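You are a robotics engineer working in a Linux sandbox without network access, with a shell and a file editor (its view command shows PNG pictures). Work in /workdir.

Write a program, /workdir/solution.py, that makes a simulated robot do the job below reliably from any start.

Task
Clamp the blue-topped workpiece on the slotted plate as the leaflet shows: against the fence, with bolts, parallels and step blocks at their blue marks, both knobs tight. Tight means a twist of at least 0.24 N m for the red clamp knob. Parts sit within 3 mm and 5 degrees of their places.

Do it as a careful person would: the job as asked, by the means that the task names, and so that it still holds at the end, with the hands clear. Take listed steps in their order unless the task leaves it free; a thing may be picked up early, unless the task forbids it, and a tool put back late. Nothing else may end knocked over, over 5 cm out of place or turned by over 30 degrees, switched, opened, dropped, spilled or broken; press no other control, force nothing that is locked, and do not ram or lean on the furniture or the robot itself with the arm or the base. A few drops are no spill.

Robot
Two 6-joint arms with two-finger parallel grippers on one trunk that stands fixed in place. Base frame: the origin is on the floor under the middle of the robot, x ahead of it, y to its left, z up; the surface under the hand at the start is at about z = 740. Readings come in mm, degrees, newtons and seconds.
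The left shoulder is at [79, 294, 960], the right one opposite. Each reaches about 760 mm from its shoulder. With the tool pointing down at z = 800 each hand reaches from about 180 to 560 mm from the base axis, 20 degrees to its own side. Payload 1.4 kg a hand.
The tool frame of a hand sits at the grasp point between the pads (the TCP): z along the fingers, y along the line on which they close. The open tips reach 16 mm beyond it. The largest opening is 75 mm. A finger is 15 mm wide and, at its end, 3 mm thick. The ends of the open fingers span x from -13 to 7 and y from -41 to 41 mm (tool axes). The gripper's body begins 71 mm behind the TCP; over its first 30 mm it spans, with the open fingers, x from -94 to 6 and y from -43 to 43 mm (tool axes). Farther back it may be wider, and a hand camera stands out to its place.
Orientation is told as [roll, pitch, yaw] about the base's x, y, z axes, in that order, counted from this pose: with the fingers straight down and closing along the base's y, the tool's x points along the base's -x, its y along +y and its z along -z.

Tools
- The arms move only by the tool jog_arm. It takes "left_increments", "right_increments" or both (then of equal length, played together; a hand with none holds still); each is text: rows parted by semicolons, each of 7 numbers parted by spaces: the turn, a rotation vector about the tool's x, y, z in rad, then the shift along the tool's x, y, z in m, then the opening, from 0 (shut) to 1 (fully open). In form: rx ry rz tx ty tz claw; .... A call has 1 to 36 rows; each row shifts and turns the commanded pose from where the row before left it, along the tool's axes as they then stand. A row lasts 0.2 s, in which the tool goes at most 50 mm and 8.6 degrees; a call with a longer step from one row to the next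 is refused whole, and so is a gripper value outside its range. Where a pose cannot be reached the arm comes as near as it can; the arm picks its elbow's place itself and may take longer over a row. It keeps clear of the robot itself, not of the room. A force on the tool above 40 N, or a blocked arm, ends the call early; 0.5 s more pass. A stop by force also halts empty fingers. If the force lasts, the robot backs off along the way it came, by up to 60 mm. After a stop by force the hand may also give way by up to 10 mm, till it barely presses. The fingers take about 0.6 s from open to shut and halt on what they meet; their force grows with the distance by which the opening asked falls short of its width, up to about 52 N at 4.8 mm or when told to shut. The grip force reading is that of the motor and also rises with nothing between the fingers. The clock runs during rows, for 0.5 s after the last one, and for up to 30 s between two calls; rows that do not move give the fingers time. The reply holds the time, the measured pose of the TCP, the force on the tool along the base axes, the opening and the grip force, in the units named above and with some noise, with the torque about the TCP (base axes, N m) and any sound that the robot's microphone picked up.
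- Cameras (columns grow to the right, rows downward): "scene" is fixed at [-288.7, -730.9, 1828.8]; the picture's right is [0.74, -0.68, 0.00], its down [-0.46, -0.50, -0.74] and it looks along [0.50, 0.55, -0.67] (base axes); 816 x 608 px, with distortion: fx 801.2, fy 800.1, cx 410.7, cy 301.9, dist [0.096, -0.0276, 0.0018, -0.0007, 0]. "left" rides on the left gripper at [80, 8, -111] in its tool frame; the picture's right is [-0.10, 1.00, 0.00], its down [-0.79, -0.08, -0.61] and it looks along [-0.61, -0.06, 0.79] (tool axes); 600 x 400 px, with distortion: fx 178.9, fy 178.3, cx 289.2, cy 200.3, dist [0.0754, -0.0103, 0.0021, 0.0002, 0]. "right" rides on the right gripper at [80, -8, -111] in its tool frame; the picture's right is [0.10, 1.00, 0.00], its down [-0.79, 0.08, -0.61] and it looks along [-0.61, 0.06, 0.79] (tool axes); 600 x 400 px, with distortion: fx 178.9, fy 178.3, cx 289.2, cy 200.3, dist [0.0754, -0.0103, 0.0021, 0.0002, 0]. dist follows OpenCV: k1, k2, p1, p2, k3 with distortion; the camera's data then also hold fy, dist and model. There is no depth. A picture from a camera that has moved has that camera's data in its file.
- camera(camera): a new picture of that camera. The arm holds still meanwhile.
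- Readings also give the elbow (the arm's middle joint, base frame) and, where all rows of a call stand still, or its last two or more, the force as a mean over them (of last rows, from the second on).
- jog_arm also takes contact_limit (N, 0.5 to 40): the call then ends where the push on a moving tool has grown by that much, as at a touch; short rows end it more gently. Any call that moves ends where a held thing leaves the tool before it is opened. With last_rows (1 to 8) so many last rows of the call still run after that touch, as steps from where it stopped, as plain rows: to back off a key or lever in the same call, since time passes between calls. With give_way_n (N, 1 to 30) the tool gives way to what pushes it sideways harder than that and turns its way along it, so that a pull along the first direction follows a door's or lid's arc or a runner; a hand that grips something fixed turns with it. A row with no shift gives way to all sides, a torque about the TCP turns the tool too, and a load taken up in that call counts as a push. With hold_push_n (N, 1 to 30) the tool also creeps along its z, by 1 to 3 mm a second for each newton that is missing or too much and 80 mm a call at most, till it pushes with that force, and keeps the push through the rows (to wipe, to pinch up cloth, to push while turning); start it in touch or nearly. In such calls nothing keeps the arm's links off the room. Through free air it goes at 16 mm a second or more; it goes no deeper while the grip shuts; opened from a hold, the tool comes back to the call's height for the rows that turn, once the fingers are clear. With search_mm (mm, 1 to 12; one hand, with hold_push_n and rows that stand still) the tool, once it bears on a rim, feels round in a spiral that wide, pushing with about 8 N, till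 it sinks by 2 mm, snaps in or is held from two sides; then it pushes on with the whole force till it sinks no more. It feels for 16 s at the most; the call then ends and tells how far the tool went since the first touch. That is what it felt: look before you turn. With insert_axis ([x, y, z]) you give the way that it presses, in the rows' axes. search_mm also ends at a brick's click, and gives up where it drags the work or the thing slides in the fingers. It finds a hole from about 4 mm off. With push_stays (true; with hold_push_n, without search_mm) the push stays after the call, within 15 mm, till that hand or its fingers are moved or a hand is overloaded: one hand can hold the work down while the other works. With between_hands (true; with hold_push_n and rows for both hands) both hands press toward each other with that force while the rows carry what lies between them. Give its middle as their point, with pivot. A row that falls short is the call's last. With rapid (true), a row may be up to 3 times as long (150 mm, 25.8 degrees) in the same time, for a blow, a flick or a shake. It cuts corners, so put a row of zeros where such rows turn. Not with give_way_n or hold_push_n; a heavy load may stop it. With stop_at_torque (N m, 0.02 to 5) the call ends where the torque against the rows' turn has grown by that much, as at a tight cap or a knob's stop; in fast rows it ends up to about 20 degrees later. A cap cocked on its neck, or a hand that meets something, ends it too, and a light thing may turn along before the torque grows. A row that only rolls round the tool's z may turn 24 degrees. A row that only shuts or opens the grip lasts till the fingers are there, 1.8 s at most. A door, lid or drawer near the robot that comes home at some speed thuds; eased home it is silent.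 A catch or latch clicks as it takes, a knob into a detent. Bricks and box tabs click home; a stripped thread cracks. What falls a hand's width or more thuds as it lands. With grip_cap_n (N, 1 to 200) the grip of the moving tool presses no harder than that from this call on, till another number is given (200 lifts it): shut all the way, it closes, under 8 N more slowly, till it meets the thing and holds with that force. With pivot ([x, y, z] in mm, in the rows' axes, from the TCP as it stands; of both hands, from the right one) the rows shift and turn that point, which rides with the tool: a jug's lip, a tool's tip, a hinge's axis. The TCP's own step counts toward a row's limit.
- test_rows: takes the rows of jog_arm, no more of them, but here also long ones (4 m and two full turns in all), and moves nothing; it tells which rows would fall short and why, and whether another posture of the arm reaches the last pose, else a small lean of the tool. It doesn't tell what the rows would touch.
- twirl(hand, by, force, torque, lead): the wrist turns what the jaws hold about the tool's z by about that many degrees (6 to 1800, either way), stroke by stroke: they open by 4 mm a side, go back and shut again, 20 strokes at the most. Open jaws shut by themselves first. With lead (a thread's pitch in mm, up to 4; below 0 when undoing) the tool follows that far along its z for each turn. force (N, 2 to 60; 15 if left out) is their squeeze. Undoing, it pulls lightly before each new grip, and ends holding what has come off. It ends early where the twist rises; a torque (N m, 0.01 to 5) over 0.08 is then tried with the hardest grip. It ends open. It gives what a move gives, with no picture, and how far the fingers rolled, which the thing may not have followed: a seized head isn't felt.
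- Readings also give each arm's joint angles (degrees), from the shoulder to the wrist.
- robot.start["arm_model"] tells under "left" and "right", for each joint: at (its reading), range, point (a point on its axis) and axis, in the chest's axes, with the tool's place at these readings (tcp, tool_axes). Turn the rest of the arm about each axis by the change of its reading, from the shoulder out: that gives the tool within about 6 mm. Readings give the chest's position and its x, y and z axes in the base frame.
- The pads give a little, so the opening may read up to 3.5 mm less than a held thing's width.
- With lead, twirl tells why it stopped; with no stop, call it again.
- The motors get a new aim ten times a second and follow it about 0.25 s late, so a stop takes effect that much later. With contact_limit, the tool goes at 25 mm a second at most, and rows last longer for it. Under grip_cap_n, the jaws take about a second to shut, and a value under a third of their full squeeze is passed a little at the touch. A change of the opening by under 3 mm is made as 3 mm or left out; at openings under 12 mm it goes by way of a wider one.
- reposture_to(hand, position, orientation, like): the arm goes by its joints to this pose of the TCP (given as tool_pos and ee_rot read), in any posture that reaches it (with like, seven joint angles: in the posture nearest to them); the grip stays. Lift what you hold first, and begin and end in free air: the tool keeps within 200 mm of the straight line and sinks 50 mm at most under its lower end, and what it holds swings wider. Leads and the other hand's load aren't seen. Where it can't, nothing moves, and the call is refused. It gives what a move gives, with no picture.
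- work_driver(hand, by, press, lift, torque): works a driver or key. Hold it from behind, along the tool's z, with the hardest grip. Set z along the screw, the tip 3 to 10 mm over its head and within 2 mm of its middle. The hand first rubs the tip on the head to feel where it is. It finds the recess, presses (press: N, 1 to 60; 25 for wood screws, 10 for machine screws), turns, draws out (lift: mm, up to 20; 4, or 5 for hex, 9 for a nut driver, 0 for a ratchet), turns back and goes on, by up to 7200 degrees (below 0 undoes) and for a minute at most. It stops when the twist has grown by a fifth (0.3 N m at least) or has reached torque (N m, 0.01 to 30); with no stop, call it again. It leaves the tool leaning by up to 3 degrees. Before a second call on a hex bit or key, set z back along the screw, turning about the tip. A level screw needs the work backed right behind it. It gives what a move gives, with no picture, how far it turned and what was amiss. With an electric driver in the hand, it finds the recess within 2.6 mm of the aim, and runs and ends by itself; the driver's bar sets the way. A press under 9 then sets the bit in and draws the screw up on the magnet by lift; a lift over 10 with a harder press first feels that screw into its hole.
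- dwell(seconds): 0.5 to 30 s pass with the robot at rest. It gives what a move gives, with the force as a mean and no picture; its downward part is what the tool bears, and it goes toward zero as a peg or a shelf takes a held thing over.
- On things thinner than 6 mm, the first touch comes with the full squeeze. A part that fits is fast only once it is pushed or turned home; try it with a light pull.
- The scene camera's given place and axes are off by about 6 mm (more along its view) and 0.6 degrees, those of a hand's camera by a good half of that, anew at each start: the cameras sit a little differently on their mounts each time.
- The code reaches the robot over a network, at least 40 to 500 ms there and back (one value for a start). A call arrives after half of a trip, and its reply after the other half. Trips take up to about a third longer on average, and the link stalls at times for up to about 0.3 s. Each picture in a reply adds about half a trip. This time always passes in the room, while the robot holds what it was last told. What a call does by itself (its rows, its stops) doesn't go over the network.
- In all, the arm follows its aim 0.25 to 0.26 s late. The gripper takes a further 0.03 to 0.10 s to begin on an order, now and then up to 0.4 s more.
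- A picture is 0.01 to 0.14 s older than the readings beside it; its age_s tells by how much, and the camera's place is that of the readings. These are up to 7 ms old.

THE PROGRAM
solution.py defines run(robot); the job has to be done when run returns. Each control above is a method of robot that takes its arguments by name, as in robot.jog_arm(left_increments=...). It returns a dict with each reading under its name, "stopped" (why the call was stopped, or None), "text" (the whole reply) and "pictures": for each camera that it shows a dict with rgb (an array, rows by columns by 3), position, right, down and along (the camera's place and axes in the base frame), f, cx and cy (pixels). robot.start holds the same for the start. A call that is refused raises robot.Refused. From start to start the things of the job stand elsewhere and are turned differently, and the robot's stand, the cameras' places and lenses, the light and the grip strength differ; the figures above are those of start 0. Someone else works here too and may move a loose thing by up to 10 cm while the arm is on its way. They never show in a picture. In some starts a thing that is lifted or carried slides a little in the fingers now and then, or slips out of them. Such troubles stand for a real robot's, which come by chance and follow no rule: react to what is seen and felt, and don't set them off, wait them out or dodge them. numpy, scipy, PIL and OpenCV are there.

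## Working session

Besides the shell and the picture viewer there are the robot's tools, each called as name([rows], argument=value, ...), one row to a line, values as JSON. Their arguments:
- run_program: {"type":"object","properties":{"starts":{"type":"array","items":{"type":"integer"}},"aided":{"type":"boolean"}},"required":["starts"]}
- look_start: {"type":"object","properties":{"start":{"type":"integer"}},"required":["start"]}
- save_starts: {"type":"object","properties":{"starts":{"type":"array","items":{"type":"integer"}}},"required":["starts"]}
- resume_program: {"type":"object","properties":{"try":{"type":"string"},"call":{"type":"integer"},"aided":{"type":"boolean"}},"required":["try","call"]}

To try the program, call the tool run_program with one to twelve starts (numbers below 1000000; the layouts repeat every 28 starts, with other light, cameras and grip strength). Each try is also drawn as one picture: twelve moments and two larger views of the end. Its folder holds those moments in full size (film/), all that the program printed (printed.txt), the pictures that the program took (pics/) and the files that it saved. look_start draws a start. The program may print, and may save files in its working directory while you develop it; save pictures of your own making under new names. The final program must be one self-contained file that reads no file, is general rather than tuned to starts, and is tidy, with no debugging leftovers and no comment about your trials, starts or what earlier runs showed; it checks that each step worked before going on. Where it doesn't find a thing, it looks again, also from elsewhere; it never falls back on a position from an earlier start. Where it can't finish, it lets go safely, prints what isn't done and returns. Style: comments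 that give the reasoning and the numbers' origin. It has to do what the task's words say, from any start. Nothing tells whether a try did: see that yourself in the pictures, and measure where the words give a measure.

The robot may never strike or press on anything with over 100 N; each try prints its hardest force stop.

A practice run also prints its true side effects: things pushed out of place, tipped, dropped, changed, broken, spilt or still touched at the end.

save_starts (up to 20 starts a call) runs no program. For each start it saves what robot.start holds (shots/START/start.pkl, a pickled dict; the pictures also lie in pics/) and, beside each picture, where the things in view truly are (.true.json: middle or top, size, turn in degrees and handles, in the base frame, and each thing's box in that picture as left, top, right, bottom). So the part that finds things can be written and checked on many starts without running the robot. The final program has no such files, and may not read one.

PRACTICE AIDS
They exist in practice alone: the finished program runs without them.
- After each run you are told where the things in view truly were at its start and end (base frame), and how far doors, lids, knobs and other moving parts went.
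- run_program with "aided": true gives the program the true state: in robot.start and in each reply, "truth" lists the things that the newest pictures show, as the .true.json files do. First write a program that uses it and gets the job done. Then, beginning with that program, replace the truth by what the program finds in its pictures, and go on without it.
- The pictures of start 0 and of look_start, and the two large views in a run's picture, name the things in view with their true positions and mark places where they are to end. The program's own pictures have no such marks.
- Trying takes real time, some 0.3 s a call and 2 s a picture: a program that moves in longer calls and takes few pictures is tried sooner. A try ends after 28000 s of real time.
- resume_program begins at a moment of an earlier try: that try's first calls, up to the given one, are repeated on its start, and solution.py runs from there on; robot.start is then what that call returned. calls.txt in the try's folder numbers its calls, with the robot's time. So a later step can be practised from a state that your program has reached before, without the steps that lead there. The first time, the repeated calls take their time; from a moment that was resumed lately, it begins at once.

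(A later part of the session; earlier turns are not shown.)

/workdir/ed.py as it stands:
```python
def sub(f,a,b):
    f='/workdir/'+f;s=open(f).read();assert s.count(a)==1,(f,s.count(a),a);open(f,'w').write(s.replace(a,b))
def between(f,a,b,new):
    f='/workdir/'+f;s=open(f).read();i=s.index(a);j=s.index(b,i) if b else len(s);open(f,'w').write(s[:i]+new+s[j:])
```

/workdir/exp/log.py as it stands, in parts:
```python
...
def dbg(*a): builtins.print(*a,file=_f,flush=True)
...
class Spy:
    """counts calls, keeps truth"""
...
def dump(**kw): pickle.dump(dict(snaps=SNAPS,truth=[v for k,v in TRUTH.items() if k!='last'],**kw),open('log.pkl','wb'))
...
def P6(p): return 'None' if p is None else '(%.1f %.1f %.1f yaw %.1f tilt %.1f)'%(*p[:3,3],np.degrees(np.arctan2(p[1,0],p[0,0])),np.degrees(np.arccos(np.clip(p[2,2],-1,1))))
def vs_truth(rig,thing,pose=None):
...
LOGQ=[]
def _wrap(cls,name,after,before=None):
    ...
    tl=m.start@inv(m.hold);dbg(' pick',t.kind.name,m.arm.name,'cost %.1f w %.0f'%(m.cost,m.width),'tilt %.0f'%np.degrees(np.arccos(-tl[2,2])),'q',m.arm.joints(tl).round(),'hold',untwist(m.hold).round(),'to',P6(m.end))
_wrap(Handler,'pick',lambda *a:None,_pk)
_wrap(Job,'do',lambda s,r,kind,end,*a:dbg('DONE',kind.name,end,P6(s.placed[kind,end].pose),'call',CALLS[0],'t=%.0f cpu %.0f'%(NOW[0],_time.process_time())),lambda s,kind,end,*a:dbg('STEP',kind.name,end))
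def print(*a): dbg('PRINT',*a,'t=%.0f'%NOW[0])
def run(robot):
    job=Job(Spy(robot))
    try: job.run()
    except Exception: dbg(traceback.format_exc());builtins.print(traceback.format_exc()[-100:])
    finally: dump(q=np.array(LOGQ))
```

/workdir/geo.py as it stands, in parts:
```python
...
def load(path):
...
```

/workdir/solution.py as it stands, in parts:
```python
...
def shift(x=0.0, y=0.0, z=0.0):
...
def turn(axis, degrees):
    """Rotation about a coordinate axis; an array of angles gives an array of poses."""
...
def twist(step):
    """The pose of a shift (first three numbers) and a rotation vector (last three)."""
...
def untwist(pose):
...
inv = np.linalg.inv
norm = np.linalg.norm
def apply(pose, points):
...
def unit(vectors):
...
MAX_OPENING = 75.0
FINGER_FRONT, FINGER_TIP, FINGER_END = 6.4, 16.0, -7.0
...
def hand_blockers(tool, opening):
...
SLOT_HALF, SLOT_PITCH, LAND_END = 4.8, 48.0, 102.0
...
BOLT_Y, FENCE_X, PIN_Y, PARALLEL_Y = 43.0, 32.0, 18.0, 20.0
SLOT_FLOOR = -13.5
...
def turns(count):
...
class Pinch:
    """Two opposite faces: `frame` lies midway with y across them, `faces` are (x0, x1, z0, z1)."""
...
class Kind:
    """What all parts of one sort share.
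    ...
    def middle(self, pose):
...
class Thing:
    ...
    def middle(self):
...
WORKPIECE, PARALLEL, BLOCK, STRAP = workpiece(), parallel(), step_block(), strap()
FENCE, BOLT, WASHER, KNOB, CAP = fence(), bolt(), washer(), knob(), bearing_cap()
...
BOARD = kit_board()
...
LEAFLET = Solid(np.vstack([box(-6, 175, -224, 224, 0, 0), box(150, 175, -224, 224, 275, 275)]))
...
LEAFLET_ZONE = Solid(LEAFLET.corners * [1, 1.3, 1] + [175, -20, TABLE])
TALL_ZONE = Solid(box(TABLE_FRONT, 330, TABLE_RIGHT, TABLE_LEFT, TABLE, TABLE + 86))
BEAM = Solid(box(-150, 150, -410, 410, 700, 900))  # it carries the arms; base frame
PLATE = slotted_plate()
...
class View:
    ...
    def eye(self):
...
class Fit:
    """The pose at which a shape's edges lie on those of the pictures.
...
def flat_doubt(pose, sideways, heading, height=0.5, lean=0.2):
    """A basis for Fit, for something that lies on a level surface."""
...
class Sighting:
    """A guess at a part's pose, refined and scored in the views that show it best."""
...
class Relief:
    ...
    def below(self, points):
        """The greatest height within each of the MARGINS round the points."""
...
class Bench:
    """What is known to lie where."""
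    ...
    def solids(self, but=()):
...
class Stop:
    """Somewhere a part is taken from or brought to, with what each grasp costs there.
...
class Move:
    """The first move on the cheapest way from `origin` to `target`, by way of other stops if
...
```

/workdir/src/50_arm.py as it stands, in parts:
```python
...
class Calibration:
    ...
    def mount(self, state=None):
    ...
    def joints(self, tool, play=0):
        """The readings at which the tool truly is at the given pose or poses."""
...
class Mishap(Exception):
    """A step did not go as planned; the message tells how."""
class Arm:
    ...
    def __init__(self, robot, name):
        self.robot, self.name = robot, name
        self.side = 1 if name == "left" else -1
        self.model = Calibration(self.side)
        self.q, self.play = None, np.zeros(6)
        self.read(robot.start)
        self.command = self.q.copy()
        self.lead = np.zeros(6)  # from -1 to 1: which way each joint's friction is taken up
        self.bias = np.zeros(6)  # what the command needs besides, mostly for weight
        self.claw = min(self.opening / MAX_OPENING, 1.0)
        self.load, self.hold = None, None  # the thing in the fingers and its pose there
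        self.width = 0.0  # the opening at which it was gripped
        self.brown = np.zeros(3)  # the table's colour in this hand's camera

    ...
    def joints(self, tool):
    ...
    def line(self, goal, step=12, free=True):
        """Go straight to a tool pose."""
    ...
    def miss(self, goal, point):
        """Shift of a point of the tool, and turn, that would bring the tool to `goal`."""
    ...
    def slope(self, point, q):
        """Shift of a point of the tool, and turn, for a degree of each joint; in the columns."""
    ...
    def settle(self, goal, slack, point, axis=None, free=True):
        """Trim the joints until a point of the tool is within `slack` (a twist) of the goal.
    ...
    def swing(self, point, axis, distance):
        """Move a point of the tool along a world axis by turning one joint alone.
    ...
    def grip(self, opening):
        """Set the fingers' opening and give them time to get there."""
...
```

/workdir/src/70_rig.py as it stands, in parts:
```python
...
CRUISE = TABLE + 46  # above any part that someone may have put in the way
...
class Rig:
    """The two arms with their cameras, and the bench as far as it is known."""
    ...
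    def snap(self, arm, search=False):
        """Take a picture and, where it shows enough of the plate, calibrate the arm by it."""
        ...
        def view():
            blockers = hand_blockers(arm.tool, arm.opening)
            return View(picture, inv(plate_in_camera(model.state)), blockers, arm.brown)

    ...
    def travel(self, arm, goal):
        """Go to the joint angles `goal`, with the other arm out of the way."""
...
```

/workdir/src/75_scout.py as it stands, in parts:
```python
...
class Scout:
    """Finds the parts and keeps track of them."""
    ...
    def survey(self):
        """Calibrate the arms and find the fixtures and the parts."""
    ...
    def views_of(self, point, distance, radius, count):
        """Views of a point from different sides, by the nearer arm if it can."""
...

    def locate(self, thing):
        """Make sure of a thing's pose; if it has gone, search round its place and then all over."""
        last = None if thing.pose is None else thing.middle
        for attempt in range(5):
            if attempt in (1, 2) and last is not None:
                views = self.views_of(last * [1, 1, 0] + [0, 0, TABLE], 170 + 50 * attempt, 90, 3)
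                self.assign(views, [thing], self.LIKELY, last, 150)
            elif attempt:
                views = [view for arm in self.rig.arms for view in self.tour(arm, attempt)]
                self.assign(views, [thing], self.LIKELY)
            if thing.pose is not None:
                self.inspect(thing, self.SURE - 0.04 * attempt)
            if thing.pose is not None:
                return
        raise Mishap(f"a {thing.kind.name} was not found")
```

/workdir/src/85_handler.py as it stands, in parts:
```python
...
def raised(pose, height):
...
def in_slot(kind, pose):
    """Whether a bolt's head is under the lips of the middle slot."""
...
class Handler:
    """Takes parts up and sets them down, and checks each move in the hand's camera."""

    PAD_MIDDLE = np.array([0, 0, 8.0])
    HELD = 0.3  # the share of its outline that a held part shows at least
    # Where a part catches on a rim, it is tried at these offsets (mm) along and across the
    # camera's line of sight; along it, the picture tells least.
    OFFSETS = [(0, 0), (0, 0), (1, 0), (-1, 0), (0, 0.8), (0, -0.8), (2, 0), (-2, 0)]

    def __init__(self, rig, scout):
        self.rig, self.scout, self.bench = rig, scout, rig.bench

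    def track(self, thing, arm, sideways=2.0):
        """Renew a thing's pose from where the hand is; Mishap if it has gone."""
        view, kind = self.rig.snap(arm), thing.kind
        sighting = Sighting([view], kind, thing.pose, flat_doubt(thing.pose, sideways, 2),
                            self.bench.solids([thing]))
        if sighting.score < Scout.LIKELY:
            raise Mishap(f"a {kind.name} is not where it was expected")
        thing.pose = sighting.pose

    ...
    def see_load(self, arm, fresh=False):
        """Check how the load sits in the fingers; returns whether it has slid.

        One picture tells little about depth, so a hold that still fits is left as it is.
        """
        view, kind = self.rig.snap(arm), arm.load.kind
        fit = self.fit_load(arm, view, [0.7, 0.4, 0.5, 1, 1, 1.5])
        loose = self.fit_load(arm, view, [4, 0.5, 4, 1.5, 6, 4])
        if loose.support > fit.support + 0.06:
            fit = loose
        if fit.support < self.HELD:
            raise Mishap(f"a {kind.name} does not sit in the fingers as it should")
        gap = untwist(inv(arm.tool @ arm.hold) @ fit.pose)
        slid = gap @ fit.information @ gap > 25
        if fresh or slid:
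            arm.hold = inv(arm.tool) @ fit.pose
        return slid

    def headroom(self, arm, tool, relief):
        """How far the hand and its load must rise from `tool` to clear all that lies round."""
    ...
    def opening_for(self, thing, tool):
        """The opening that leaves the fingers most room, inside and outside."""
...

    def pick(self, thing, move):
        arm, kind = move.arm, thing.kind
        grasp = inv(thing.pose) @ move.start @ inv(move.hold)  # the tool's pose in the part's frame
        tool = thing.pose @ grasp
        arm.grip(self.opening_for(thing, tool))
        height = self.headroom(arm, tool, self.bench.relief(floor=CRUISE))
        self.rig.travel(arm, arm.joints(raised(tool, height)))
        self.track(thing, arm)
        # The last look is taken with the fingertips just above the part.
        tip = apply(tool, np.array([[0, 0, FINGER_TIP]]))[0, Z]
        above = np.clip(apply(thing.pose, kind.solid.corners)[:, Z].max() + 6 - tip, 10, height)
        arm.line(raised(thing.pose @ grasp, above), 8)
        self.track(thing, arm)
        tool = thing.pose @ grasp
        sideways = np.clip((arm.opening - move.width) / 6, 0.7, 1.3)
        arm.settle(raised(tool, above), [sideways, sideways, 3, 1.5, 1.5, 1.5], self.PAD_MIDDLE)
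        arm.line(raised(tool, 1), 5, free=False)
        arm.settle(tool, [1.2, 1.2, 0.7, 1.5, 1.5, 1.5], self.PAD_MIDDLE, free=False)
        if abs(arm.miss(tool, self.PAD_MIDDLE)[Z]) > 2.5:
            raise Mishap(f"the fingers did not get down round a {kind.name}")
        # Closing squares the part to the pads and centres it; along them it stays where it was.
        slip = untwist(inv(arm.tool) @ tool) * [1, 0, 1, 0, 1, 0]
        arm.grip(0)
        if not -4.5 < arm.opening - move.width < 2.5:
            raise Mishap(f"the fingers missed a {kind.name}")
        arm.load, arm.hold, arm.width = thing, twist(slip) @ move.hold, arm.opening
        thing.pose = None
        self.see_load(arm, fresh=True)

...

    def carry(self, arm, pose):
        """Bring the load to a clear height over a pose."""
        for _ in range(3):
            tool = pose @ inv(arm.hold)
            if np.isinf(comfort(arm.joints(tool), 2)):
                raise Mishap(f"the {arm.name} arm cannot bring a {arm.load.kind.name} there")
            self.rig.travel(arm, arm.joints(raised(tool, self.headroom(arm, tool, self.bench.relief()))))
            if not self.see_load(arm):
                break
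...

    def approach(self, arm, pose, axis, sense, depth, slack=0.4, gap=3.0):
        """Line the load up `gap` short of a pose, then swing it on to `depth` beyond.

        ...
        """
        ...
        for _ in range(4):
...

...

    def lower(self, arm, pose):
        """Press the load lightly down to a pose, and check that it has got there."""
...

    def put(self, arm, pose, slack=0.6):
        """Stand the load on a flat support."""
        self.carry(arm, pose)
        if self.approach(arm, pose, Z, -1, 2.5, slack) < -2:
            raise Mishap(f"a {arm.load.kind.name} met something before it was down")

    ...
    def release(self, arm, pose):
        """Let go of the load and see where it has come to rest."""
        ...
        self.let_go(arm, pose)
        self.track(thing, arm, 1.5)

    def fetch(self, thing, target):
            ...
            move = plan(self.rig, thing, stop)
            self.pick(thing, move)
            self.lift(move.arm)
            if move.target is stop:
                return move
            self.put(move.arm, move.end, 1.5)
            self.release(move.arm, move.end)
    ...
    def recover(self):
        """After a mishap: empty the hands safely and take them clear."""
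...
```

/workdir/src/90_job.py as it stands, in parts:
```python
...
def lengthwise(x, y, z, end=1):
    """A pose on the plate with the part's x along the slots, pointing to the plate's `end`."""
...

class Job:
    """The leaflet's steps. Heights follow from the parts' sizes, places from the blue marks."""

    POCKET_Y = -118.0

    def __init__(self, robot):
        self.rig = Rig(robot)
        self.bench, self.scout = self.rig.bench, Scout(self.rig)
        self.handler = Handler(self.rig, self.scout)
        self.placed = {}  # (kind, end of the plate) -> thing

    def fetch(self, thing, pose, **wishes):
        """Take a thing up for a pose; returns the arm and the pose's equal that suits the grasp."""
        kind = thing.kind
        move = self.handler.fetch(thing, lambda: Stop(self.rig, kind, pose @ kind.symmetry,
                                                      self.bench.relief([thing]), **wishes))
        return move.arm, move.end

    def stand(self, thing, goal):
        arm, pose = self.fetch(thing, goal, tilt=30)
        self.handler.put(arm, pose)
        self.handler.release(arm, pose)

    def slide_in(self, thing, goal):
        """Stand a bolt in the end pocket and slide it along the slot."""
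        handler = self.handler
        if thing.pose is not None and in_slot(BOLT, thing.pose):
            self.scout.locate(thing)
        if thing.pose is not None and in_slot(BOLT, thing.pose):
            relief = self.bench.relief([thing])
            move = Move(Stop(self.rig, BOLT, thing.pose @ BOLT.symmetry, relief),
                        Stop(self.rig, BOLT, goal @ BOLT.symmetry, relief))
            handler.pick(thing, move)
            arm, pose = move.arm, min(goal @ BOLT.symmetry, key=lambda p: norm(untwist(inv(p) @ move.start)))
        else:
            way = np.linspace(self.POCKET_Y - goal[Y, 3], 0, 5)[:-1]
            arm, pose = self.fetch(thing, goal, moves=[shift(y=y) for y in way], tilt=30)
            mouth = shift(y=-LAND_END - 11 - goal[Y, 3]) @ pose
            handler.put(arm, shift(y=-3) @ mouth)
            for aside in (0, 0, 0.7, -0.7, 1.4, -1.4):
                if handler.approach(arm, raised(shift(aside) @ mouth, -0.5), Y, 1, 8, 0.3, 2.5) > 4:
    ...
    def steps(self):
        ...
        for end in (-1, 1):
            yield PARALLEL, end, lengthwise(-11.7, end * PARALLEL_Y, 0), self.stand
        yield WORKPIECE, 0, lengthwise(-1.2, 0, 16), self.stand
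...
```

View /workdir/tmp/t.png

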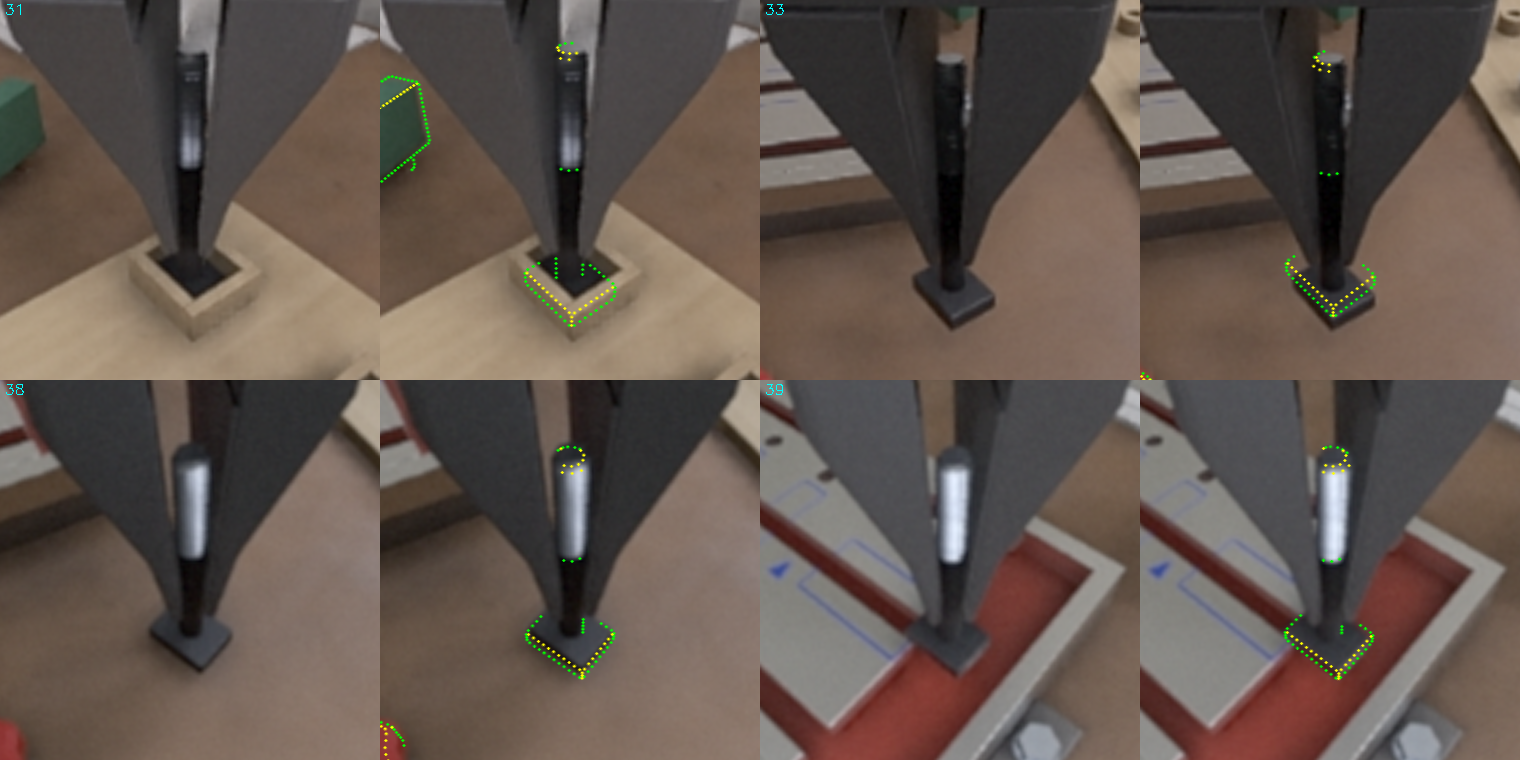

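```bash
cd /workdir && export OMP_NUM_THREADS=1 && python - <<'E'
from ed import *
sub('src/50_arm.py',"        self.width = 0.0  # the opening at which it was gripped\n","        self.width = 0.0  # its width; the pads give, so the opening reads less\n")
sub('src/70_rig.py',"blockers = hand_blockers(arm.tool, arm.opening)","blockers = hand_blockers(arm.tool, arm.width + 0.4 if arm.load else arm.opening)")
sub('src/75_scout.py','''    def locate(self, thing):''','''    def review(self, thing):
        """Measure a built-in part, whose height is known, from two sides."""
        views = self.views_of(thing.middle, 130, thing.kind.solid.radius, 2)
        thing.pose = Fit(views, thing.kind.solid, thing.pose, flat_doubt(thing.pose, 1.5, 2, 0.15),
                         self.bench.solids([thing])).pose

    def locate(self, thing):''')
f='src/85_handler.py'
sub(f,"HELD = 0.3 ","HELD = 0.2 ")
sub(f,'''    def track(self, thing, arm, sideways=2.0):
        """Renew a thing's pose from where the hand is; Mishap if it has gone."""
        view, kind = self.rig.snap(arm), thing.kind
        sighting = Sighting([view], kind, thing.pose, flat_doubt(thing.pose, sideways, 2),
                            self.bench.solids([thing]))''','''    def track(self, thing, arm, sideways=2.0, height=0.3):
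        """Renew a thing's pose from where the hand is; Mishap if it has gone."""
        view, kind = self.rig.snap(arm), thing.kind
        sighting = Sighting([view], kind, thing.pose, flat_doubt(thing.pose, sideways, 2, height),
                            self.bench.solids([thing]))''')
sub(f,'''[4, 0.5, 4, 1.5, 6, 4])
        if loose.support > fit.support + 0.06:''','''[2, 0.5, 4, 1.5, 6, 4])
        if loose.support * loose.count > 1.12 * fit.support * fit.count + 4:''')
between(f,"    def pick(self, thing, move):","    def carry(self",'''    def straddle(self, thing, move):
        """Bring the open fingers down on both sides of a thing; returns the tool's aim."""
        arm, kind = move.arm, thing.kind
        grasp = inv(thing.pose) @ move.start @ inv(move.hold)  # the tool's pose in the part's frame
        tool = thing.pose @ grasp
        arm.grip(self.opening_for(thing, tool))
        height = self.headroom(arm, tool, self.bench.relief(floor=CRUISE))
        self.rig.travel(arm, arm.joints(raised(tool, height)))
        self.track(thing, arm)
        # The last look is taken with the fingertips just above the part.
        tip = apply(tool, np.array([[0, 0, FINGER_TIP]]))[0, Z]
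        above = np.clip(apply(thing.pose, kind.solid.corners)[:, Z].max() + 6 - tip, 10, height)
        arm.line(raised(thing.pose @ grasp, above), 8)
        self.track(thing, arm)
        tool = thing.pose @ grasp
        sideways = np.clip((arm.opening - move.width) / 6, 0.7, 1.3)
        arm.settle(raised(tool, above), [sideways, sideways, 3, 1.5, 1.5, 1.5], self.PAD_MIDDLE)
        arm.line(raised(tool, 1), 5, free=False)
        arm.settle(tool, [1.2, 1.2, 0.7, 1.5, 1.5, 1.5], self.PAD_MIDDLE, free=False)
        if abs(arm.miss(tool, self.PAD_MIDDLE)[Z]) > 2.5:
            raise Mishap(f"the fingers did not get down round a {kind.name}")
        return tool

    def close(self, thing, move):
        move.arm.grip(0)
        if not -4.5 < move.arm.opening - move.width < 2.5:
            raise Mishap(f"the fingers missed a {thing.kind.name}")

    def grasp(self, thing, move):
        arm, tool = move.arm, self.straddle(thing, move)
        # Closing squares the part to the pads and centres it; along them it stays where it was.
        slip = untwist(inv(arm.tool) @ tool) * [1, 0, 1, 0, 1, 0]
        self.close(thing, move)
        arm.load, arm.hold, arm.width = thing, twist(slip) @ move.hold, move.width
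        thing.pose = None

    def lift(self, arm):
        """Go straight up until the hand and its load are clear."""
        height = self.headroom(arm, arm.tool, self.bench.relief(floor=CRUISE))
        arm.line(raised(arm.tool, height), 7, free=False)

''')
between(f,"    def approach(self","    def lower(self",'''    def approach(self, arm, pose, axis, sense, depth, slack=0.4, gap=4.0):
        """Line the load up `gap` short of a pose, then swing it on to `depth` beyond.

        It comes along a world axis in the given sense. Returns how far beyond it has got.
        """
        point, tool = arm.hold[:3, 3], pose @ inv(arm.hold)
        q, joint = arm.joints(tool), arm.SWINGS[axis]
        q[joint] -= sense * gap / arm.slope(point, q)[axis, joint]
        arm.line(arm.model.tool(q, arm.play), 6, free=axis == Z)
        for _ in range(4):
            self.see_load(arm)
            point, tool = arm.hold[:3, 3], pose @ inv(arm.hold)
            if arm.settle(tool, [slack, slack, 1.5, 1, 1, 1], point, axis, free=axis == Z):
                break
        arm.swing(point, axis, arm.miss(tool, point)[axis] + sense * depth)
        return -sense * arm.miss(tool, point)[axis]

    def enter(self, arm, mouth, axis, sense, offsets, slack=0.4):
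        """Bring the load about 9 mm into a hole or a slot, or onto a bolt, which it meets at the
        pose `mouth`. Where it catches on the rim, it is tried at the next offset."""
        for offset in offsets:
            pose = shift(*offset) @ mouth
            self.approach(arm, pose, axis, sense, 3, slack)
            # The swing's slant would jam it; now that it is guided, a straight push will do.
            tool = shift(*9 * sense * np.eye(3)[axis]) @ pose @ inv(arm.hold)
            arm.line(tool, 3, free=False)
            if sense * arm.miss(tool, arm.hold[:3, 3])[axis] < 5.5:
                return
        raise Mishap(f"a {arm.load.kind.name} would not go in")

    def insert(self, arm, mouth):
        """Carry the load to its hole or its bolt, and lower it in."""
        self.carry(arm, mouth)
        sight = unit(arm.tool @ arm.model.mount()[:, 2] * [1, 1, 0, 0])[:3]
        self.enter(arm, mouth, Z, -1, np.array(self.OFFSETS) @ [sight, np.cross([0, 0, 1], sight)])

''')
sub(f,'''        """Stand the load on a flat support."""
        self.carry(arm, pose)
''','''        """Stand the load, which is above it, on a flat support."""
''')
sub(f,"self.track(thing, arm, 1.5)","self.track(thing, arm, 1.5, 0.15)")
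sub(f,'''            self.pick(thing, move)
            self.lift(move.arm)
            if move.target is stop:
                return move
''','''            self.grasp(thing, move)
            self.lift(move.arm)
            self.see_load(move.arm, fresh=True)
            if move.target is stop:
                return move
            self.carry(move.arm, move.end)
''')
between('src/90_job.py',"class Job:","",'''class Job:
    """The leaflet's steps. Heights follow from the parts' sizes, places from the blue marks."""

    POCKET_Y = -118.0
    # The workpiece with the fence behind it, as one thing to be pinched.
    PAIR = Kind("workpiece", WORKPIECE.solid, None, None, turns(1), [],
                [Pinch(shift(y=-7), 64, (-9, 9, 2, 12))])

    def __init__(self, robot):
        self.rig = Rig(robot)
        self.bench, self.scout = self.rig.bench, Scout(self.rig)
        self.handler = Handler(self.rig, self.scout)
        self.placed = {}  # (kind, end of the plate) -> thing

    def fetch(self, thing, pose, **wishes):
        """Take a thing up for a pose; returns the arm and the pose's equal that suits the grasp."""
        kind = thing.kind
        move = self.handler.fetch(thing, lambda: Stop(self.rig, kind, pose @ kind.symmetry,
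                                                      self.bench.relief([thing]), **wishes))
        return move.arm, move.end

    def stand(self, thing, goal):
        arm, pose = self.fetch(thing, goal, tilt=30)
        self.handler.carry(arm, pose)
        self.handler.put(arm, pose)
        self.handler.release(arm, pose)

    def slide_in(self, thing, goal):
        """Stand a bolt in the end pocket and slide it along the slot."""
        handler = self.handler
        if thing.pose is not None and in_slot(BOLT, thing.pose):
            poses = np.array([thing.pose, nearest(goal @ BOLT.symmetry, thing.pose)])
            relief = self.bench.relief([thing])
            move = min((Move(*[Stop(self.rig, BOLT, pose[None], relief) for pose in poses @ same])
                        for same in BOLT.symmetry), key=lambda move: move.cost)
            handler.grasp(thing, move)
            arm, pose = move.arm, move.end
        else:
            way = np.linspace(self.POCKET_Y - goal[Y, 3], 0, 5)[:-1]
            arm, pose = self.fetch(thing, goal, moves=[shift(y=y) for y in way], tilt=30)
            mouth = shift(y=-LAND_END - 11 - goal[Y, 3]) @ pose
            handler.carry(arm, shift(y=-4) @ mouth)
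            handler.put(arm, shift(y=-4) @ mouth)
            handler.enter(arm, raised(mouth, -0.5), Y, 1,
                          [(x, 0, 0) for x in (0, 0, 0.7, -0.7, 1.4, -1.4)], 0.3)
        arm.line(pose @ inv(arm.hold), 6, free=False)
        handler.see_load(arm)
        arm.settle(pose @ inv(arm.hold), [1.5, 0.6, 2, 1.5, 1.5, 3], arm.hold[:3, 3], free=False)
        handler.release(arm, pose)

    def plug_in(self, thing, goal):
        """Set the fence's pins into their holes."""
        arm, pose = self.fetch(thing, goal, tilt=30)
        self.handler.insert(arm, raised(pose, 10))
        self.handler.lower(arm, pose)
        self.handler.release(arm, pose)

    def seat(self, thing, goal):
        """Stand the workpiece just short of the fence, then pinch the two together."""
        handler = self.handler
        self.stand(thing, shift(-1.3) @ goal)
        thing.pose = nearest(thing.pose @ WORKPIECE.symmetry, goal)
        stop = Stop(self.rig, self.PAIR, goal[None], self.bench.relief([thing]))
        move = Move(stop, stop)
        handler.straddle(thing, move)
        handler.close(thing, move)
        thing.pose = shift(y=thing.pose[Y, 3]) @ goal
        move.arm.grip(MAX_OPENING)
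        handler.lift(move.arm)
        handler.track(thing, move.arm, 1.5, 0.15)

    def bolt_tip(self, goal):
        bolt = self.placed[BOLT, np.sign(goal[Y, 3])]
        self.scout.review(bolt)
        return apply(bolt.pose, np.array([[0, 0, 78]]))[0]

    def lay_strap(self, thing, goal):
        """Lower a strap over its bolt, well clear of the block's top step, then back onto the
        step below."""
        handler, tip = self.handler, self.bolt_tip(goal)
        arm, pose = self.fetch(thing, goal, tilt=25)
        inward = shift(tip[X], -3 * np.sign(goal[Y, 3])) @ pose
        handler.insert(arm, raised(inward, tip[Z] - goal[Z, 3]))
        handler.lower(arm, raised(inward, 7))
        handler.put(arm, shift(tip[X] / 2) @ pose)
        handler.release(arm, pose)

    def lay_washer(self, thing, goal):
        """Lower a washer over its bolt and let it drop the last bit, for the fingers' sake."""
        handler, tip = self.handler, self.bolt_tip(goal)
        arm, pose = self.fetch(thing, shift(*tip[:2], goal[Z, 3] + 4), tilt=25)
        handler.insert(arm, raised(pose, tip[Z] - goal[Z, 3] - 4))
        handler.lower(arm, raised(pose, 2))
        handler.release(arm, raised(pose, -4))

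    def steps(self):
        for end in (1, -1):
            yield BOLT, end, lengthwise(0, end * BOLT_Y, SLOT_FLOOR), self.slide_in
        yield FENCE, 0, lengthwise(FENCE_X, 0, -10), self.plug_in
        for end in (-1, 1):
            yield PARALLEL, end, lengthwise(-11.7, end * PARALLEL_Y, 0) @ turn(Z, 0), self.stand
        yield WORKPIECE, 0, lengthwise(0, 0, 16), self.seat
        for end in (-1, 1):
            yield BLOCK, end, lengthwise(0, end * 78.2, 0, end), self.stand
        for end in (-1, 1):
            y = self.placed[BLOCK, end].middle[Y] - end * 23.5
            yield STRAP, end, lengthwise(0, y, 36, end), self.lay_strap
        for end in (-1, 1):
            yield WASHER, end, lengthwise(0, end * BOLT_Y, 46), self.lay_washer

    def check(self, thing, goal, slack):
        """Make sure that a thing is within `slack` mm and twice as many degrees of its goal."""
        def error():
            gap = thing.kind.gap(thing.pose, goal)
            return max(norm(gap[:3]), norm(gap[3:]) / 2)

        if error() > 1.2:
            self.scout.review(thing)
        if error() > slack:
            raise Mishap(f"a {thing.kind.name} is {error():.1f} mm off its place")

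    def do(self, kind, end, goal, skill):
        free = [t for t in self.bench.things if t.kind is kind and t not in self.placed.values()]
        thing = min(free, key=lambda t: np.inf if t.pose is None else norm(t.middle - goal[:3, 3]))
        for attempt in range(4):
            try:
                skill(thing, goal)
                self.check(thing, goal, 1.8 + 0.2 * attempt)
                break
            except Mishap as mishap:
                print(f"{kind.name}: {mishap}")
                self.handler.recover()
        else:
            raise Mishap(f"a {kind.name} could not be placed")
        self.placed[kind, end] = thing

    def run(self):
        self.scout.survey()
        for step in self.steps():
            self.do(*step)


def run(robot):
    Job(robot).run()
''')
sub('src/90_job.py'," @ turn(Z, 0), self.stand",", self.stand")
sub('src/90_job.py','''class Job:''','''def nearest(poses, pose):
    return poses[norm(untwist(inv(pose) @ poses), axis=1).argmin()]


class Job:''')
# dev: checkpoints
f='exp/log.py'
sub(f,"_wrap(Handler,'pick',lambda *a:None,_pk)","_wrap(Handler,'straddle',lambda *a:None,_pk)\n_wrap(Handler,'enter',lambda s,r,arm,*a,**k:dbg('  entered',P6(arm.tool@arm.hold)))\n_wrap(Scout,'review',lambda s,r,t:dbg('  review',t.kind.name,P6(t.pose),vs_truth(s.rig,t)))")
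between(f,"def run(robot):","",'''CHECK={};RESUME=None
FIX=dict(plate=PLATE,board=BOARD,leaflet=LEAFLET,beam=BEAM,tall=TALL_ZONE,lz=LEAFLET_ZONE);FIXN={v:k for k,v in FIX.items()}
def save_state(job,name):
    b=job.bench
    CHECK[name]=dict(call=CALLS[0],n=_n[0],arms=[dict({k:v for k,v in vars(a).items() if k in('q','play','command','lead','bias','claw','brown','width')},state=a.model.state,cov=a.model.covariance) for a in job.rig.arms],
      things=[t.pose for t in b.things],placed={(k.name,e):b.things.index(t) for (k,e),t in job.placed.items()},litter=np.packbits(b.litter),fixtures={FIXN[s]:p for s,p in b.fixtures.items() if s in FIXN},zones={FIXN[s]:p for s,p in b.zones.items() if s in FIXN})
    CHECK[name]=pickle.loads(pickle.dumps(CHECK[name]));pickle.dump(CHECK,open('check.pkl','wb'))
def load_state(job,S):
    b=job.bench;K={k.name:k for k in Bench.PARTS}
    for a,s in zip(job.rig.arms,S['arms']):
        a.model.state=s.pop('state');a.model.covariance=s.pop('cov');vars(a).update(s)
    for t,p in zip(b.things,S['things']): t.pose=p
    job.placed.update({(K[k],e):b.things[i] for (k,e),i in S['placed'].items()})
    b.litter=np.unpackbits(S['litter'])[:b.litter.size].reshape(b.litter.shape)>0
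    b.fixtures={FIX[k]:p for k,p in S['fixtures'].items()};b.zones={FIX[k]:p for k,p in S['zones'].items()};b.begun=True;CALLS[0]=S['call']
_do=Job.do
def _dow(self,kind,end,*a):
    if (kind,end) in self.placed: return
    save_state(self,'%s%d'%(kind.name,end));_do(self,kind,end,*a);save_state(self,'last')
Job.do=_dow
def run(robot):
    job=Job(Spy(robot))
    if RESUME: load_state(job,pickle.loads(RESUME));job.scout.survey=lambda:None
    try: job.run()
    except Exception: dbg(traceback.format_exc());builtins.print(traceback.format_exc()[-100:])
    finally: dump(q=np.array(LOGQ))
''')
E
cat > resume.py <<'E'
# usage: resume.py RUN CHECKPOINT [dev files]  -> builds solution.py that goes on from there; prints the call number
import sys,pickle,subprocess
C=pickle.load(open(f'/workdir/runs/{sys.argv[1]}/check.pkl','rb'))
if sys.argv[2] not in C: sys.exit(list(C))
S=C[sys.argv[2]];open('/workdir/tmp/resume_state.py','w').write('RESUME=%r\n'%pickle.dumps(S))
subprocess.run(['python','build.py','exp/truth.py','exp/log.py',*sys.argv[3:],'tmp/resume_state.py']);print('call',S['call'])
E
grep -n "PARALLEL, end" src/90_job.py; python build.py exp/truth.py exp/log.py; head -5 runs/020_start7/calls.txt; grep DONE runs/020_start7/dbg.txt | tail -2; tail -2 runs/020_start7/calls.txt | cut -c1-100
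```

```text
114:            yield PARALLEL, end, lengthwise(-11.7, end * PARALLEL_Y, 0), self.stand
1 2.8 s jog_arm
2 4.1 s jog_arm
3 4.9 s reposture_to
4 6.3 s jog_arm
5 6.5 s camera
DONE strap -1 (1.5 -52.1 35.7 yaw -89.6 tilt 0.1) call 881 t=1158 cpu 80
DONE strap 1 (-0.0 52.8 35.6 yaw 90.0 tilt 0.1) call 1034 t=1384 cpu 96
1038 1397.1 s jog_arm
1039 1397.2 s camera
```

run_program(starts=[0,7], aided=true)

```text
start 0: the program ran to its end; ended at 215 s after 116 calls; force stops 1, the hardest at 40 N; side effects: mt bolt0 is still touched; picture: runs/021_start0/film.png
truly, at the start (base frame, mm): stop fence middle [513.0, -128.0, 759.0], turned -157.0 degrees; blue-topped workpiece middle [262.0, 321.0, 750.0], turned 96.0 degrees; slot bolt middle [532.0, -226.0, 787.0], turned -93.0 degrees; short parallel middle [271.0, 242.0, 748.0], turned 72.0 degrees; tall step block middle [543.0, 124.0, 762.0], turned 83.0 degrees; strap clamp middle [409.0, 266.0, 745.0], turned -82.0 degrees; thick washer middle [382.0, -218.0, 759.0], turned -93.0 degrees; slot bolt middle [529.0, -294.0, 787.0], turned -93.0 degrees; short parallel middle [352.0, 281.0, 748.0], turned -173.0 degrees; tall step block middle [645.0, 345.0, 762.0], turned -131.0 degrees; strap clamp middle [538.0, 216.0, 745.0], turned -94.0 degrees; thick washer middle [379.0, -286.0, 759.0], turned -93.0 degrees; red clamp knob middle [253.0, -9.0, 750.0], turned -31.0 degrees; red clamp knob middle [317.0, -272.0, 758.0], turned 178.0 degrees; short gib strip middle [273.0, -486.0, 751.0], turned 0.0 degrees; long gib strip middle [323.0, -498.0, 751.0], turned 0.0 degrees
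truly, at the end (base frame, mm): stop fence middle [513.0, -128.0, 759.0], turned -157.0 degrees; blue-topped workpiece middle [262.0, 321.0, 750.0], turned 96.0 degrees; slot bolt middle [398.0, -53.0, 795.0], turned -89.0 degrees; short parallel middle [271.0, 242.0, 748.0], turned 72.0 degrees; tall step block middle [543.0, 124.0, 762.0], turned 83.0 degrees; strap clamp middle [409.0, 266.0, 745.0], turned -82.0 degrees; thick washer middle [382.0, -218.0, 759.0], turned -93.0 degrees; slot bolt middle [528.0, -293.0, 787.0], turned -93.0 degrees; short parallel middle [352.0, 281.0, 748.0], turned -173.0 degrees; tall step block middle [645.0, 345.0, 762.0], turned -131.0 degrees; strap clamp middle [538.0, 216.0, 745.0], turned -94.0 degrees; thick washer middle [379.0, -286.0, 759.0], turned -93.0 degrees; red clamp knob middle [253.0, -9.0, 750.0], turned -31.0 degrees; red clamp knob middle [317.0, -272.0, 758.0], turned 178.0 degrees; clamping kit board middle [420.0, -254.0, 752.0], turned -93.0 degrees; bearing cap middle [425.0, -355.0, 746.0], turned 0.0 degrees
s limit at 40 N (the readings are from after the stop); the commanded pose is now the measured one)

start 7: the program ran to its end; ended at 185 s after 132 calls; force stops 1, the hardest at 42 N; side effects: mt bolt0 is still touched; picture: runs/021_start7/film.png
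truly, at the start (base frame, mm): stop fence middle [455.0, -243.0, 767.0], turned 92.0 degrees; blue-topped workpiece middle [246.0, 243.0, 750.0], turned 174.0 degrees; slot bolt middle [510.0, -238.0, 787.0], turned -90.0 degrees; short parallel middle [317.0, 170.0, 748.0], turned -45.0 degrees; tall step block middle [584.0, 229.0, 762.0], turned -43.0 degrees; strap clamp middle [341.0, 316.0, 745.0], turned 37.0 degrees; thick washer middle [360.0, -238.0, 759.0], turned -90.0 degrees; slot bolt middle [510.0, -306.0, 787.0], turned -90.0 degrees; short parallel middle [350.0, 257.0, 748.0], turned -91.0 degrees; tall step block middle [579.0, 296.0, 762.0], turned 6.0 degrees; strap clamp middle [500.0, 218.0, 745.0], turned 113.0 degrees; thick washer middle [360.0, -306.0, 759.0], turned -90.0 degrees; red clamp knob middle [254.0, -113.0, 750.0], turned 171.0 degrees; red clamp knob middle [268.0, -348.0, 750.0], turned 118.0 degrees; clamping kit board middle [400.0, -272.0, 752.0], turned -90.0 degrees; bearing cap middle [330.0, -405.0, 746.0], turned 0.0 degrees
truly, at the end (base frame, mm): stop fence middle [455.0, -243.0, 767.0], turned 92.0 degrees; blue-topped workpiece middle [246.0, 243.0, 750.0], turned 174.0 degrees; slot bolt middle [397.0, -105.0, 795.0], turned -85.0 degrees; short parallel middle [317.0, 170.0, 748.0], turned -45.0 degrees; tall step block middle [584.0, 229.0, 762.0], turned -43.0 degrees; strap clamp middle [341.0, 316.0, 745.0], turned 37.0 degrees; thick washer middle [360.0, -238.0, 759.0], turned -90.0 degrees; slot bolt middle [510.0, -306.0, 787.0], turned -90.0 degrees; short parallel middle [350.0, 257.0, 748.0], turned -91.0 degrees; tall step block middle [579.0, 296.0, 762.0], turned 6.0 degrees; strap clamp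 middle [500.0, 218.0, 745.0], turned 113.0 degrees; thick washer middle [360.0, -306.0, 759.0], turned -90.0 degrees; red clamp knob middle [254.0, -113.0, 750.0], turned 171.0 degrees; red clamp knob middle [268.0, -348.0, 750.0], turned 118.0 degrees; clamping kit board middle [400.0, -272.0, 752.0], turned -90.0 degrees; milling setup leaflet middle [685.0, -38.0, 873.0], turned -91.0 degrees
s limit at 42 N (the readings are from after the stop); the commanded pose is now the measured one)
```

```bash
cd /workdir && export OMP_NUM_THREADS=1 && for s in 0 7; do sed -n '/ pick bolt/,$p' runs/021_start$s/dbg.txt | grep -v -E "^    snap|sight|load s=" | cut -c1-230 | head -50; done
```

```text
 pick bolt right cost 1.7 w 8 tilt 15 q [  8.  53.  72.  45.  80. -34.] hold [   5.    0.   38.  -64. -153.    8.] to (0.0 43.0 -13.5 yaw 90.0 tilt 0.0)
     grip 23.7 -> 24.0
   track bolt (131.4 -265.0 -21.0 yaw 87.2 tilt 0.3) moved [ 0.1  0.4 -0.  -0.  -0.   0.3] err [-0.4  0.9  1. ] yaw 0
   track bolt (131.4 -265.0 -21.1 yaw 87.5 tilt 0.2) moved [-0.   0.  -0.  -0.  -0.   0.2] err [-0.4  0.9  0.9] yaw 0
     settle 0 [-0.44  0.07 -0.91  0.03  0.01  0.12] ()
     settle 1 [ 0.05  0.46  0.01 -0.26  0.25 -0.23] ()
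     grip 0.0 -> 6.6
   see_load SLID (127.7 -264.7 25.2 yaw 82.6 tilt 2.8) err [0.3 0.1 0.2] yaw -1 T2
   see_load  (-3.7 -121.1 9.7 yaw 89.7 tilt 0.1) err [ 0.3 -0.2  0.7] yaw 1 T3
   see_load  (-2.7 -117.3 -12.2 yaw 90.0 tilt 0.4) err [ 0.5 -1.1  0.8] yaw 0 T3
     settle 3 [-0.81  0.26 -0.92  0.49  0.32  0.01] (2,)
   see_load  (-0.2 -117.5 -12.6 yaw 90.0 tilt 0.5) err [ 0.6 -1.2  0.4] yaw 0 T3
     settle 3 [-0.73 -0.35 -0.68  0.4   0.31  0.06] (2,)
   see_load  (-0.0 -116.9 -12.5 yaw 90.0 tilt 0.5) err [-0.2 -0.6  0.5] yaw 1 T3
     settle 0 [ 0.03 -0.12 -0.96  0.35  0.32 -0.01] (2,)
  approach ->-0.7 (0.7 -116.7 -12.8 yaw 90.0 tilt 0.5) F [2.1, 0.2, 2.2]
   see_load  (0.4 -115.2 -12.1 yaw 89.8 tilt 0.3) err [ 0.4 -0.4  0.9] yaw 1 T2
     settle 7 [-1.68  3.38 -1.18  0.29 -0.35 -0.1 ] (1,)
   see_load  (0.9 -116.6 -12.8 yaw 90.1 tilt 0.4) err [ 0.1 -0.4  1.2] yaw 1 T3
     settle 1 [-1.87  3.01 -1.27  0.23 -0.33 -0.03] (1,)
   see_load  (0.9 -116.4 -12.8 yaw 90.1 tilt 0.4) err [ 0.1 -0.3  1.2] yaw 1 T3
     settle 1 [-1.83  2.85 -1.29  0.2  -0.35  0.02] (1,)
   see_load  (1.0 -116.3 -12.7 yaw 90.0 tilt 0.4) err [ 0.3 -0.2  1.3] yaw 1 T3
     settle 7 [-2.4   2.94 -0.91  0.11 -0.3   0.47] (1,)
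  approach ->-2.8 (2.1 -115.8 -12.8 yaw 89.6 tilt 0.6) F [-2.4, -2.9, 3.2]
  entered (1.3 -105.1 -12.4 yaw 89.7 tilt 0.3)
  !! send right [-6.83 -0.41  3.56 17.93 11.15 -3.56] [ 41.77  57.5   63.32  66.03 101.28  -7.  ] [] [-2.2, -30.8, 3.6] t=200
   see_load  (-3.9 -98.8 -9.5 yaw 86.2 tilt 23.3) err [ 0.6 10.9  1.3] yaw -5 T14
  !! send right [-8.31  2.02  3.76 20.04 13.45 -4.44] [ 41.99  57.32  63.52  65.9  101.42  -6.89] [] [10.7, -23.9, -0.3] t=202
  !! send right [-9.43  3.42  4.33 21.12 16.11 -5.24] [ 42.57  57.03  64.09  65.27 102.39  -6.71] [] [6.6, -32.8, -4.6] t=204
  !! MISHAP the right arm was stopped (stopped in row 2 (right hand): the arm was blocked; the commanded pose is now the measured one) [ 41.42  57.3   64.07  66.26 103.28  -7.39]
PRINT bolt: the right arm was stopped (stopped in row 2 (right hand): the arm was blocked; the commanded pose is now the measured one) t=206
  !! send right [-0.7  -0.07  0.04  0.09 -1.07 -0.11] [ 41.39  57.25  64.11  66.27 103.21  -7.3 ] ['stops so far: 1'] [1.9, -2.8, 0.7] t=208
     grip 0.0 -> 6.9
  !! send right [-0.76  4.05  3.97 -6.06 -2.08  0.02] [ 40.36  57.28  63.12  67.43 101.11  -7.5 ] ['stops so far: 1'] [-10.2, -13.8, -18.6] t=211
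  !! MISHAP the right arm was stopped (stopped in row 9 (right hand): the force on the tool passed its limit at 40 N (the readings are from after the stop); the commanded pose is now the measured one) [ 42.86  44.56  86.01  44.58 
Traceback (most recent call last):
  File "solution.py", line 2226, in do
    skill(thing, goal)
    ~~~~~^^^^^^^^^^^^^
  File "solution.py", line 2147, in slide_in
    arm.settle(pose @ inv(arm.hold), [1.5, 0.6, 2, 1.5, 1.5, 3], arm.hold[:3, 3], free=False)
    ~~~~~~~~~~^^^^^^^^^^^^^^^^^^^^^^^^^^^^^^^^^^^^^^^^^^^^^^^^^^^^^^^^^^^^^^^^^^^^^^^^^^^^^^^
  File "solution.py", line 2315, in g
    r=f(self,*a,**k);after(self,r,*a,**k);return r
  File "solution.py", line 1225, in settle
    self.send([aim, aim])
    ~~~~~~~~~^^^^^^^^^^^^
  File "solution.py", line 2315, in g
    r=f(self,*a,**k);after(self,r,*a,**k);return r
PRINT bolt: the right arm was stopped (stopped in row 2 (right hand): the arm was blocked; the commanded pose is now the measured one) t=178
  !! send right [-0.73 -0.03 -0.02  0.1  -1.27 -1.12] [ 35.29  57.2   65.65  69.14  98.62 -10.61] ['stops so far: 1'] [1.7, -0.9, 0.9] t=180
     grip 0.0 -> 7.0
  !! send right [-0.68  4.32  4.05 -6.58 -2.3  -0.62] [ 34.31  57.05  65.04  69.82  96.48 -11.49] ['stops so far: 1'] [-12.0, -11.3, -18.7] t=182
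  !! MISHAP the right arm was stopped (stopped in row 7 (right hand): the force on the tool passed its limit at 42 N (the readings are from after the stop); the commanded pose is now the measured one) [ 36.23  45.72  84.58  51.87 
Traceback (most recent call last):
  File "solution.py", line 2226, in do
    skill(thing, goal)
    ~~~~~^^^^^^^^^^^^^
  File "solution.py", line 2147, in slide_in
    arm.settle(pose @ inv(arm.hold), [1.5, 0.6, 2, 1.5, 1.5, 3], arm.hold[:3, 3], free=False)
    ~~~~~~~~~~^^^^^^^^^^^^^^^^^^^^^^^^^^^^^^^^^^^^^^^^^^^^^^^^^^^^^^^^^^^^^^^^^^^^^^^^^^^^^^^
  File "solution.py", line 2315, in g
    r=f(self,*a,**k);after(self,r,*a,**k);return r
  File "solution.py", line 1225, in settle
    self.send([aim, aim])
    ~~~~~~~~~^^^^^^^^^^^^
  File "solution.py", line 2315, in g
```

```bash
cd /workdir && export OMP_NUM_THREADS=1 && grep -E "snap" runs/021_start7/dbg.txt | tail -3; grep -E "snap" runs/021_start0/dbg.txt | tail -3; python sv.py 021_start7 55 load 40 41 && cp tmp/t.png tmp/a.png && python sv.py 021_start0 55 load 39 40 && python -c "
import cv2,numpy as np
cv2.imwrite('tmp/t.png',np.vstack([cv2.imread('tmp/a.png'),cv2.imread('tmp/t.png')]))"; sed -n '/ pick bolt/,/DONE bolt/p' runs/020_start7/dbg.txt | grep -E "approach|see_load|DONE" | tail -8 | cut -c1-150
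```

```text
    snap 39 r t=162 plate n=631 s=0.89 [-0.1  0.1 -0.1  0.   0.   0. ]
    snap 40 r t=163 plate n=627 s=0.89 [-0.5  0.1 -0.1 -0.   0.   0.1]
    snap 41 r t=175 plate n=569 s=0.51 [-2.7 -0.7  0.5 -0.1  0.5  0.3]
    snap 38 r t=178 plate n=584 s=0.86 [ 0.   0.1 -0.   0.   0.  -0. ]
    snap 39 r t=180 plate n=586 s=0.86 [ 0.2  0.3  0.   0.  -0.   0. ]
    snap 40 r t=200 plate n=479 s=0.52 [-2.9 -2.1 -0.8 -0.4  0.5  0.2]
  approach ->-0.1 (1.2 -113.1 -14.7 yaw 91.8 tilt 1.0) F [-0.8, -2.6, 6.6]
   see_load  (2.0 -112.6 -13.7 yaw 89.9 tilt 0.4) err [ 0.7 -0.6 -0.5] yaw 1 T1
   see_load  (0.1 -113.3 -13.5 yaw 89.8 tilt 0.5) err [ 0.9 -0.6 -0.3] yaw 1 T1
   see_load  (0.5 -114.1 -13.6 yaw 90.2 tilt 0.5) err [ 0.3 -0.3 -0.4] yaw 1 T1
   see_load  (0.5 -114.1 -13.6 yaw 90.0 tilt 0.5) err [ 0.3 -0.3 -0.4] yaw 1 T1
  approach ->4.3 (-0.6 -108.7 -14.1 yaw 90.9 tilt 0.6) F [-3.0, -2.8, 1.0]
   see_load  (-0.1 -43.9 -13.7 yaw 90.1 tilt 0.7) err [ 0.6 -0.5 -0.5] yaw 1
DONE bolt -1 (-0.1 -41.9 -13.7 yaw 89.9 tilt 0.1) call 403 t=497 cpu 42
```

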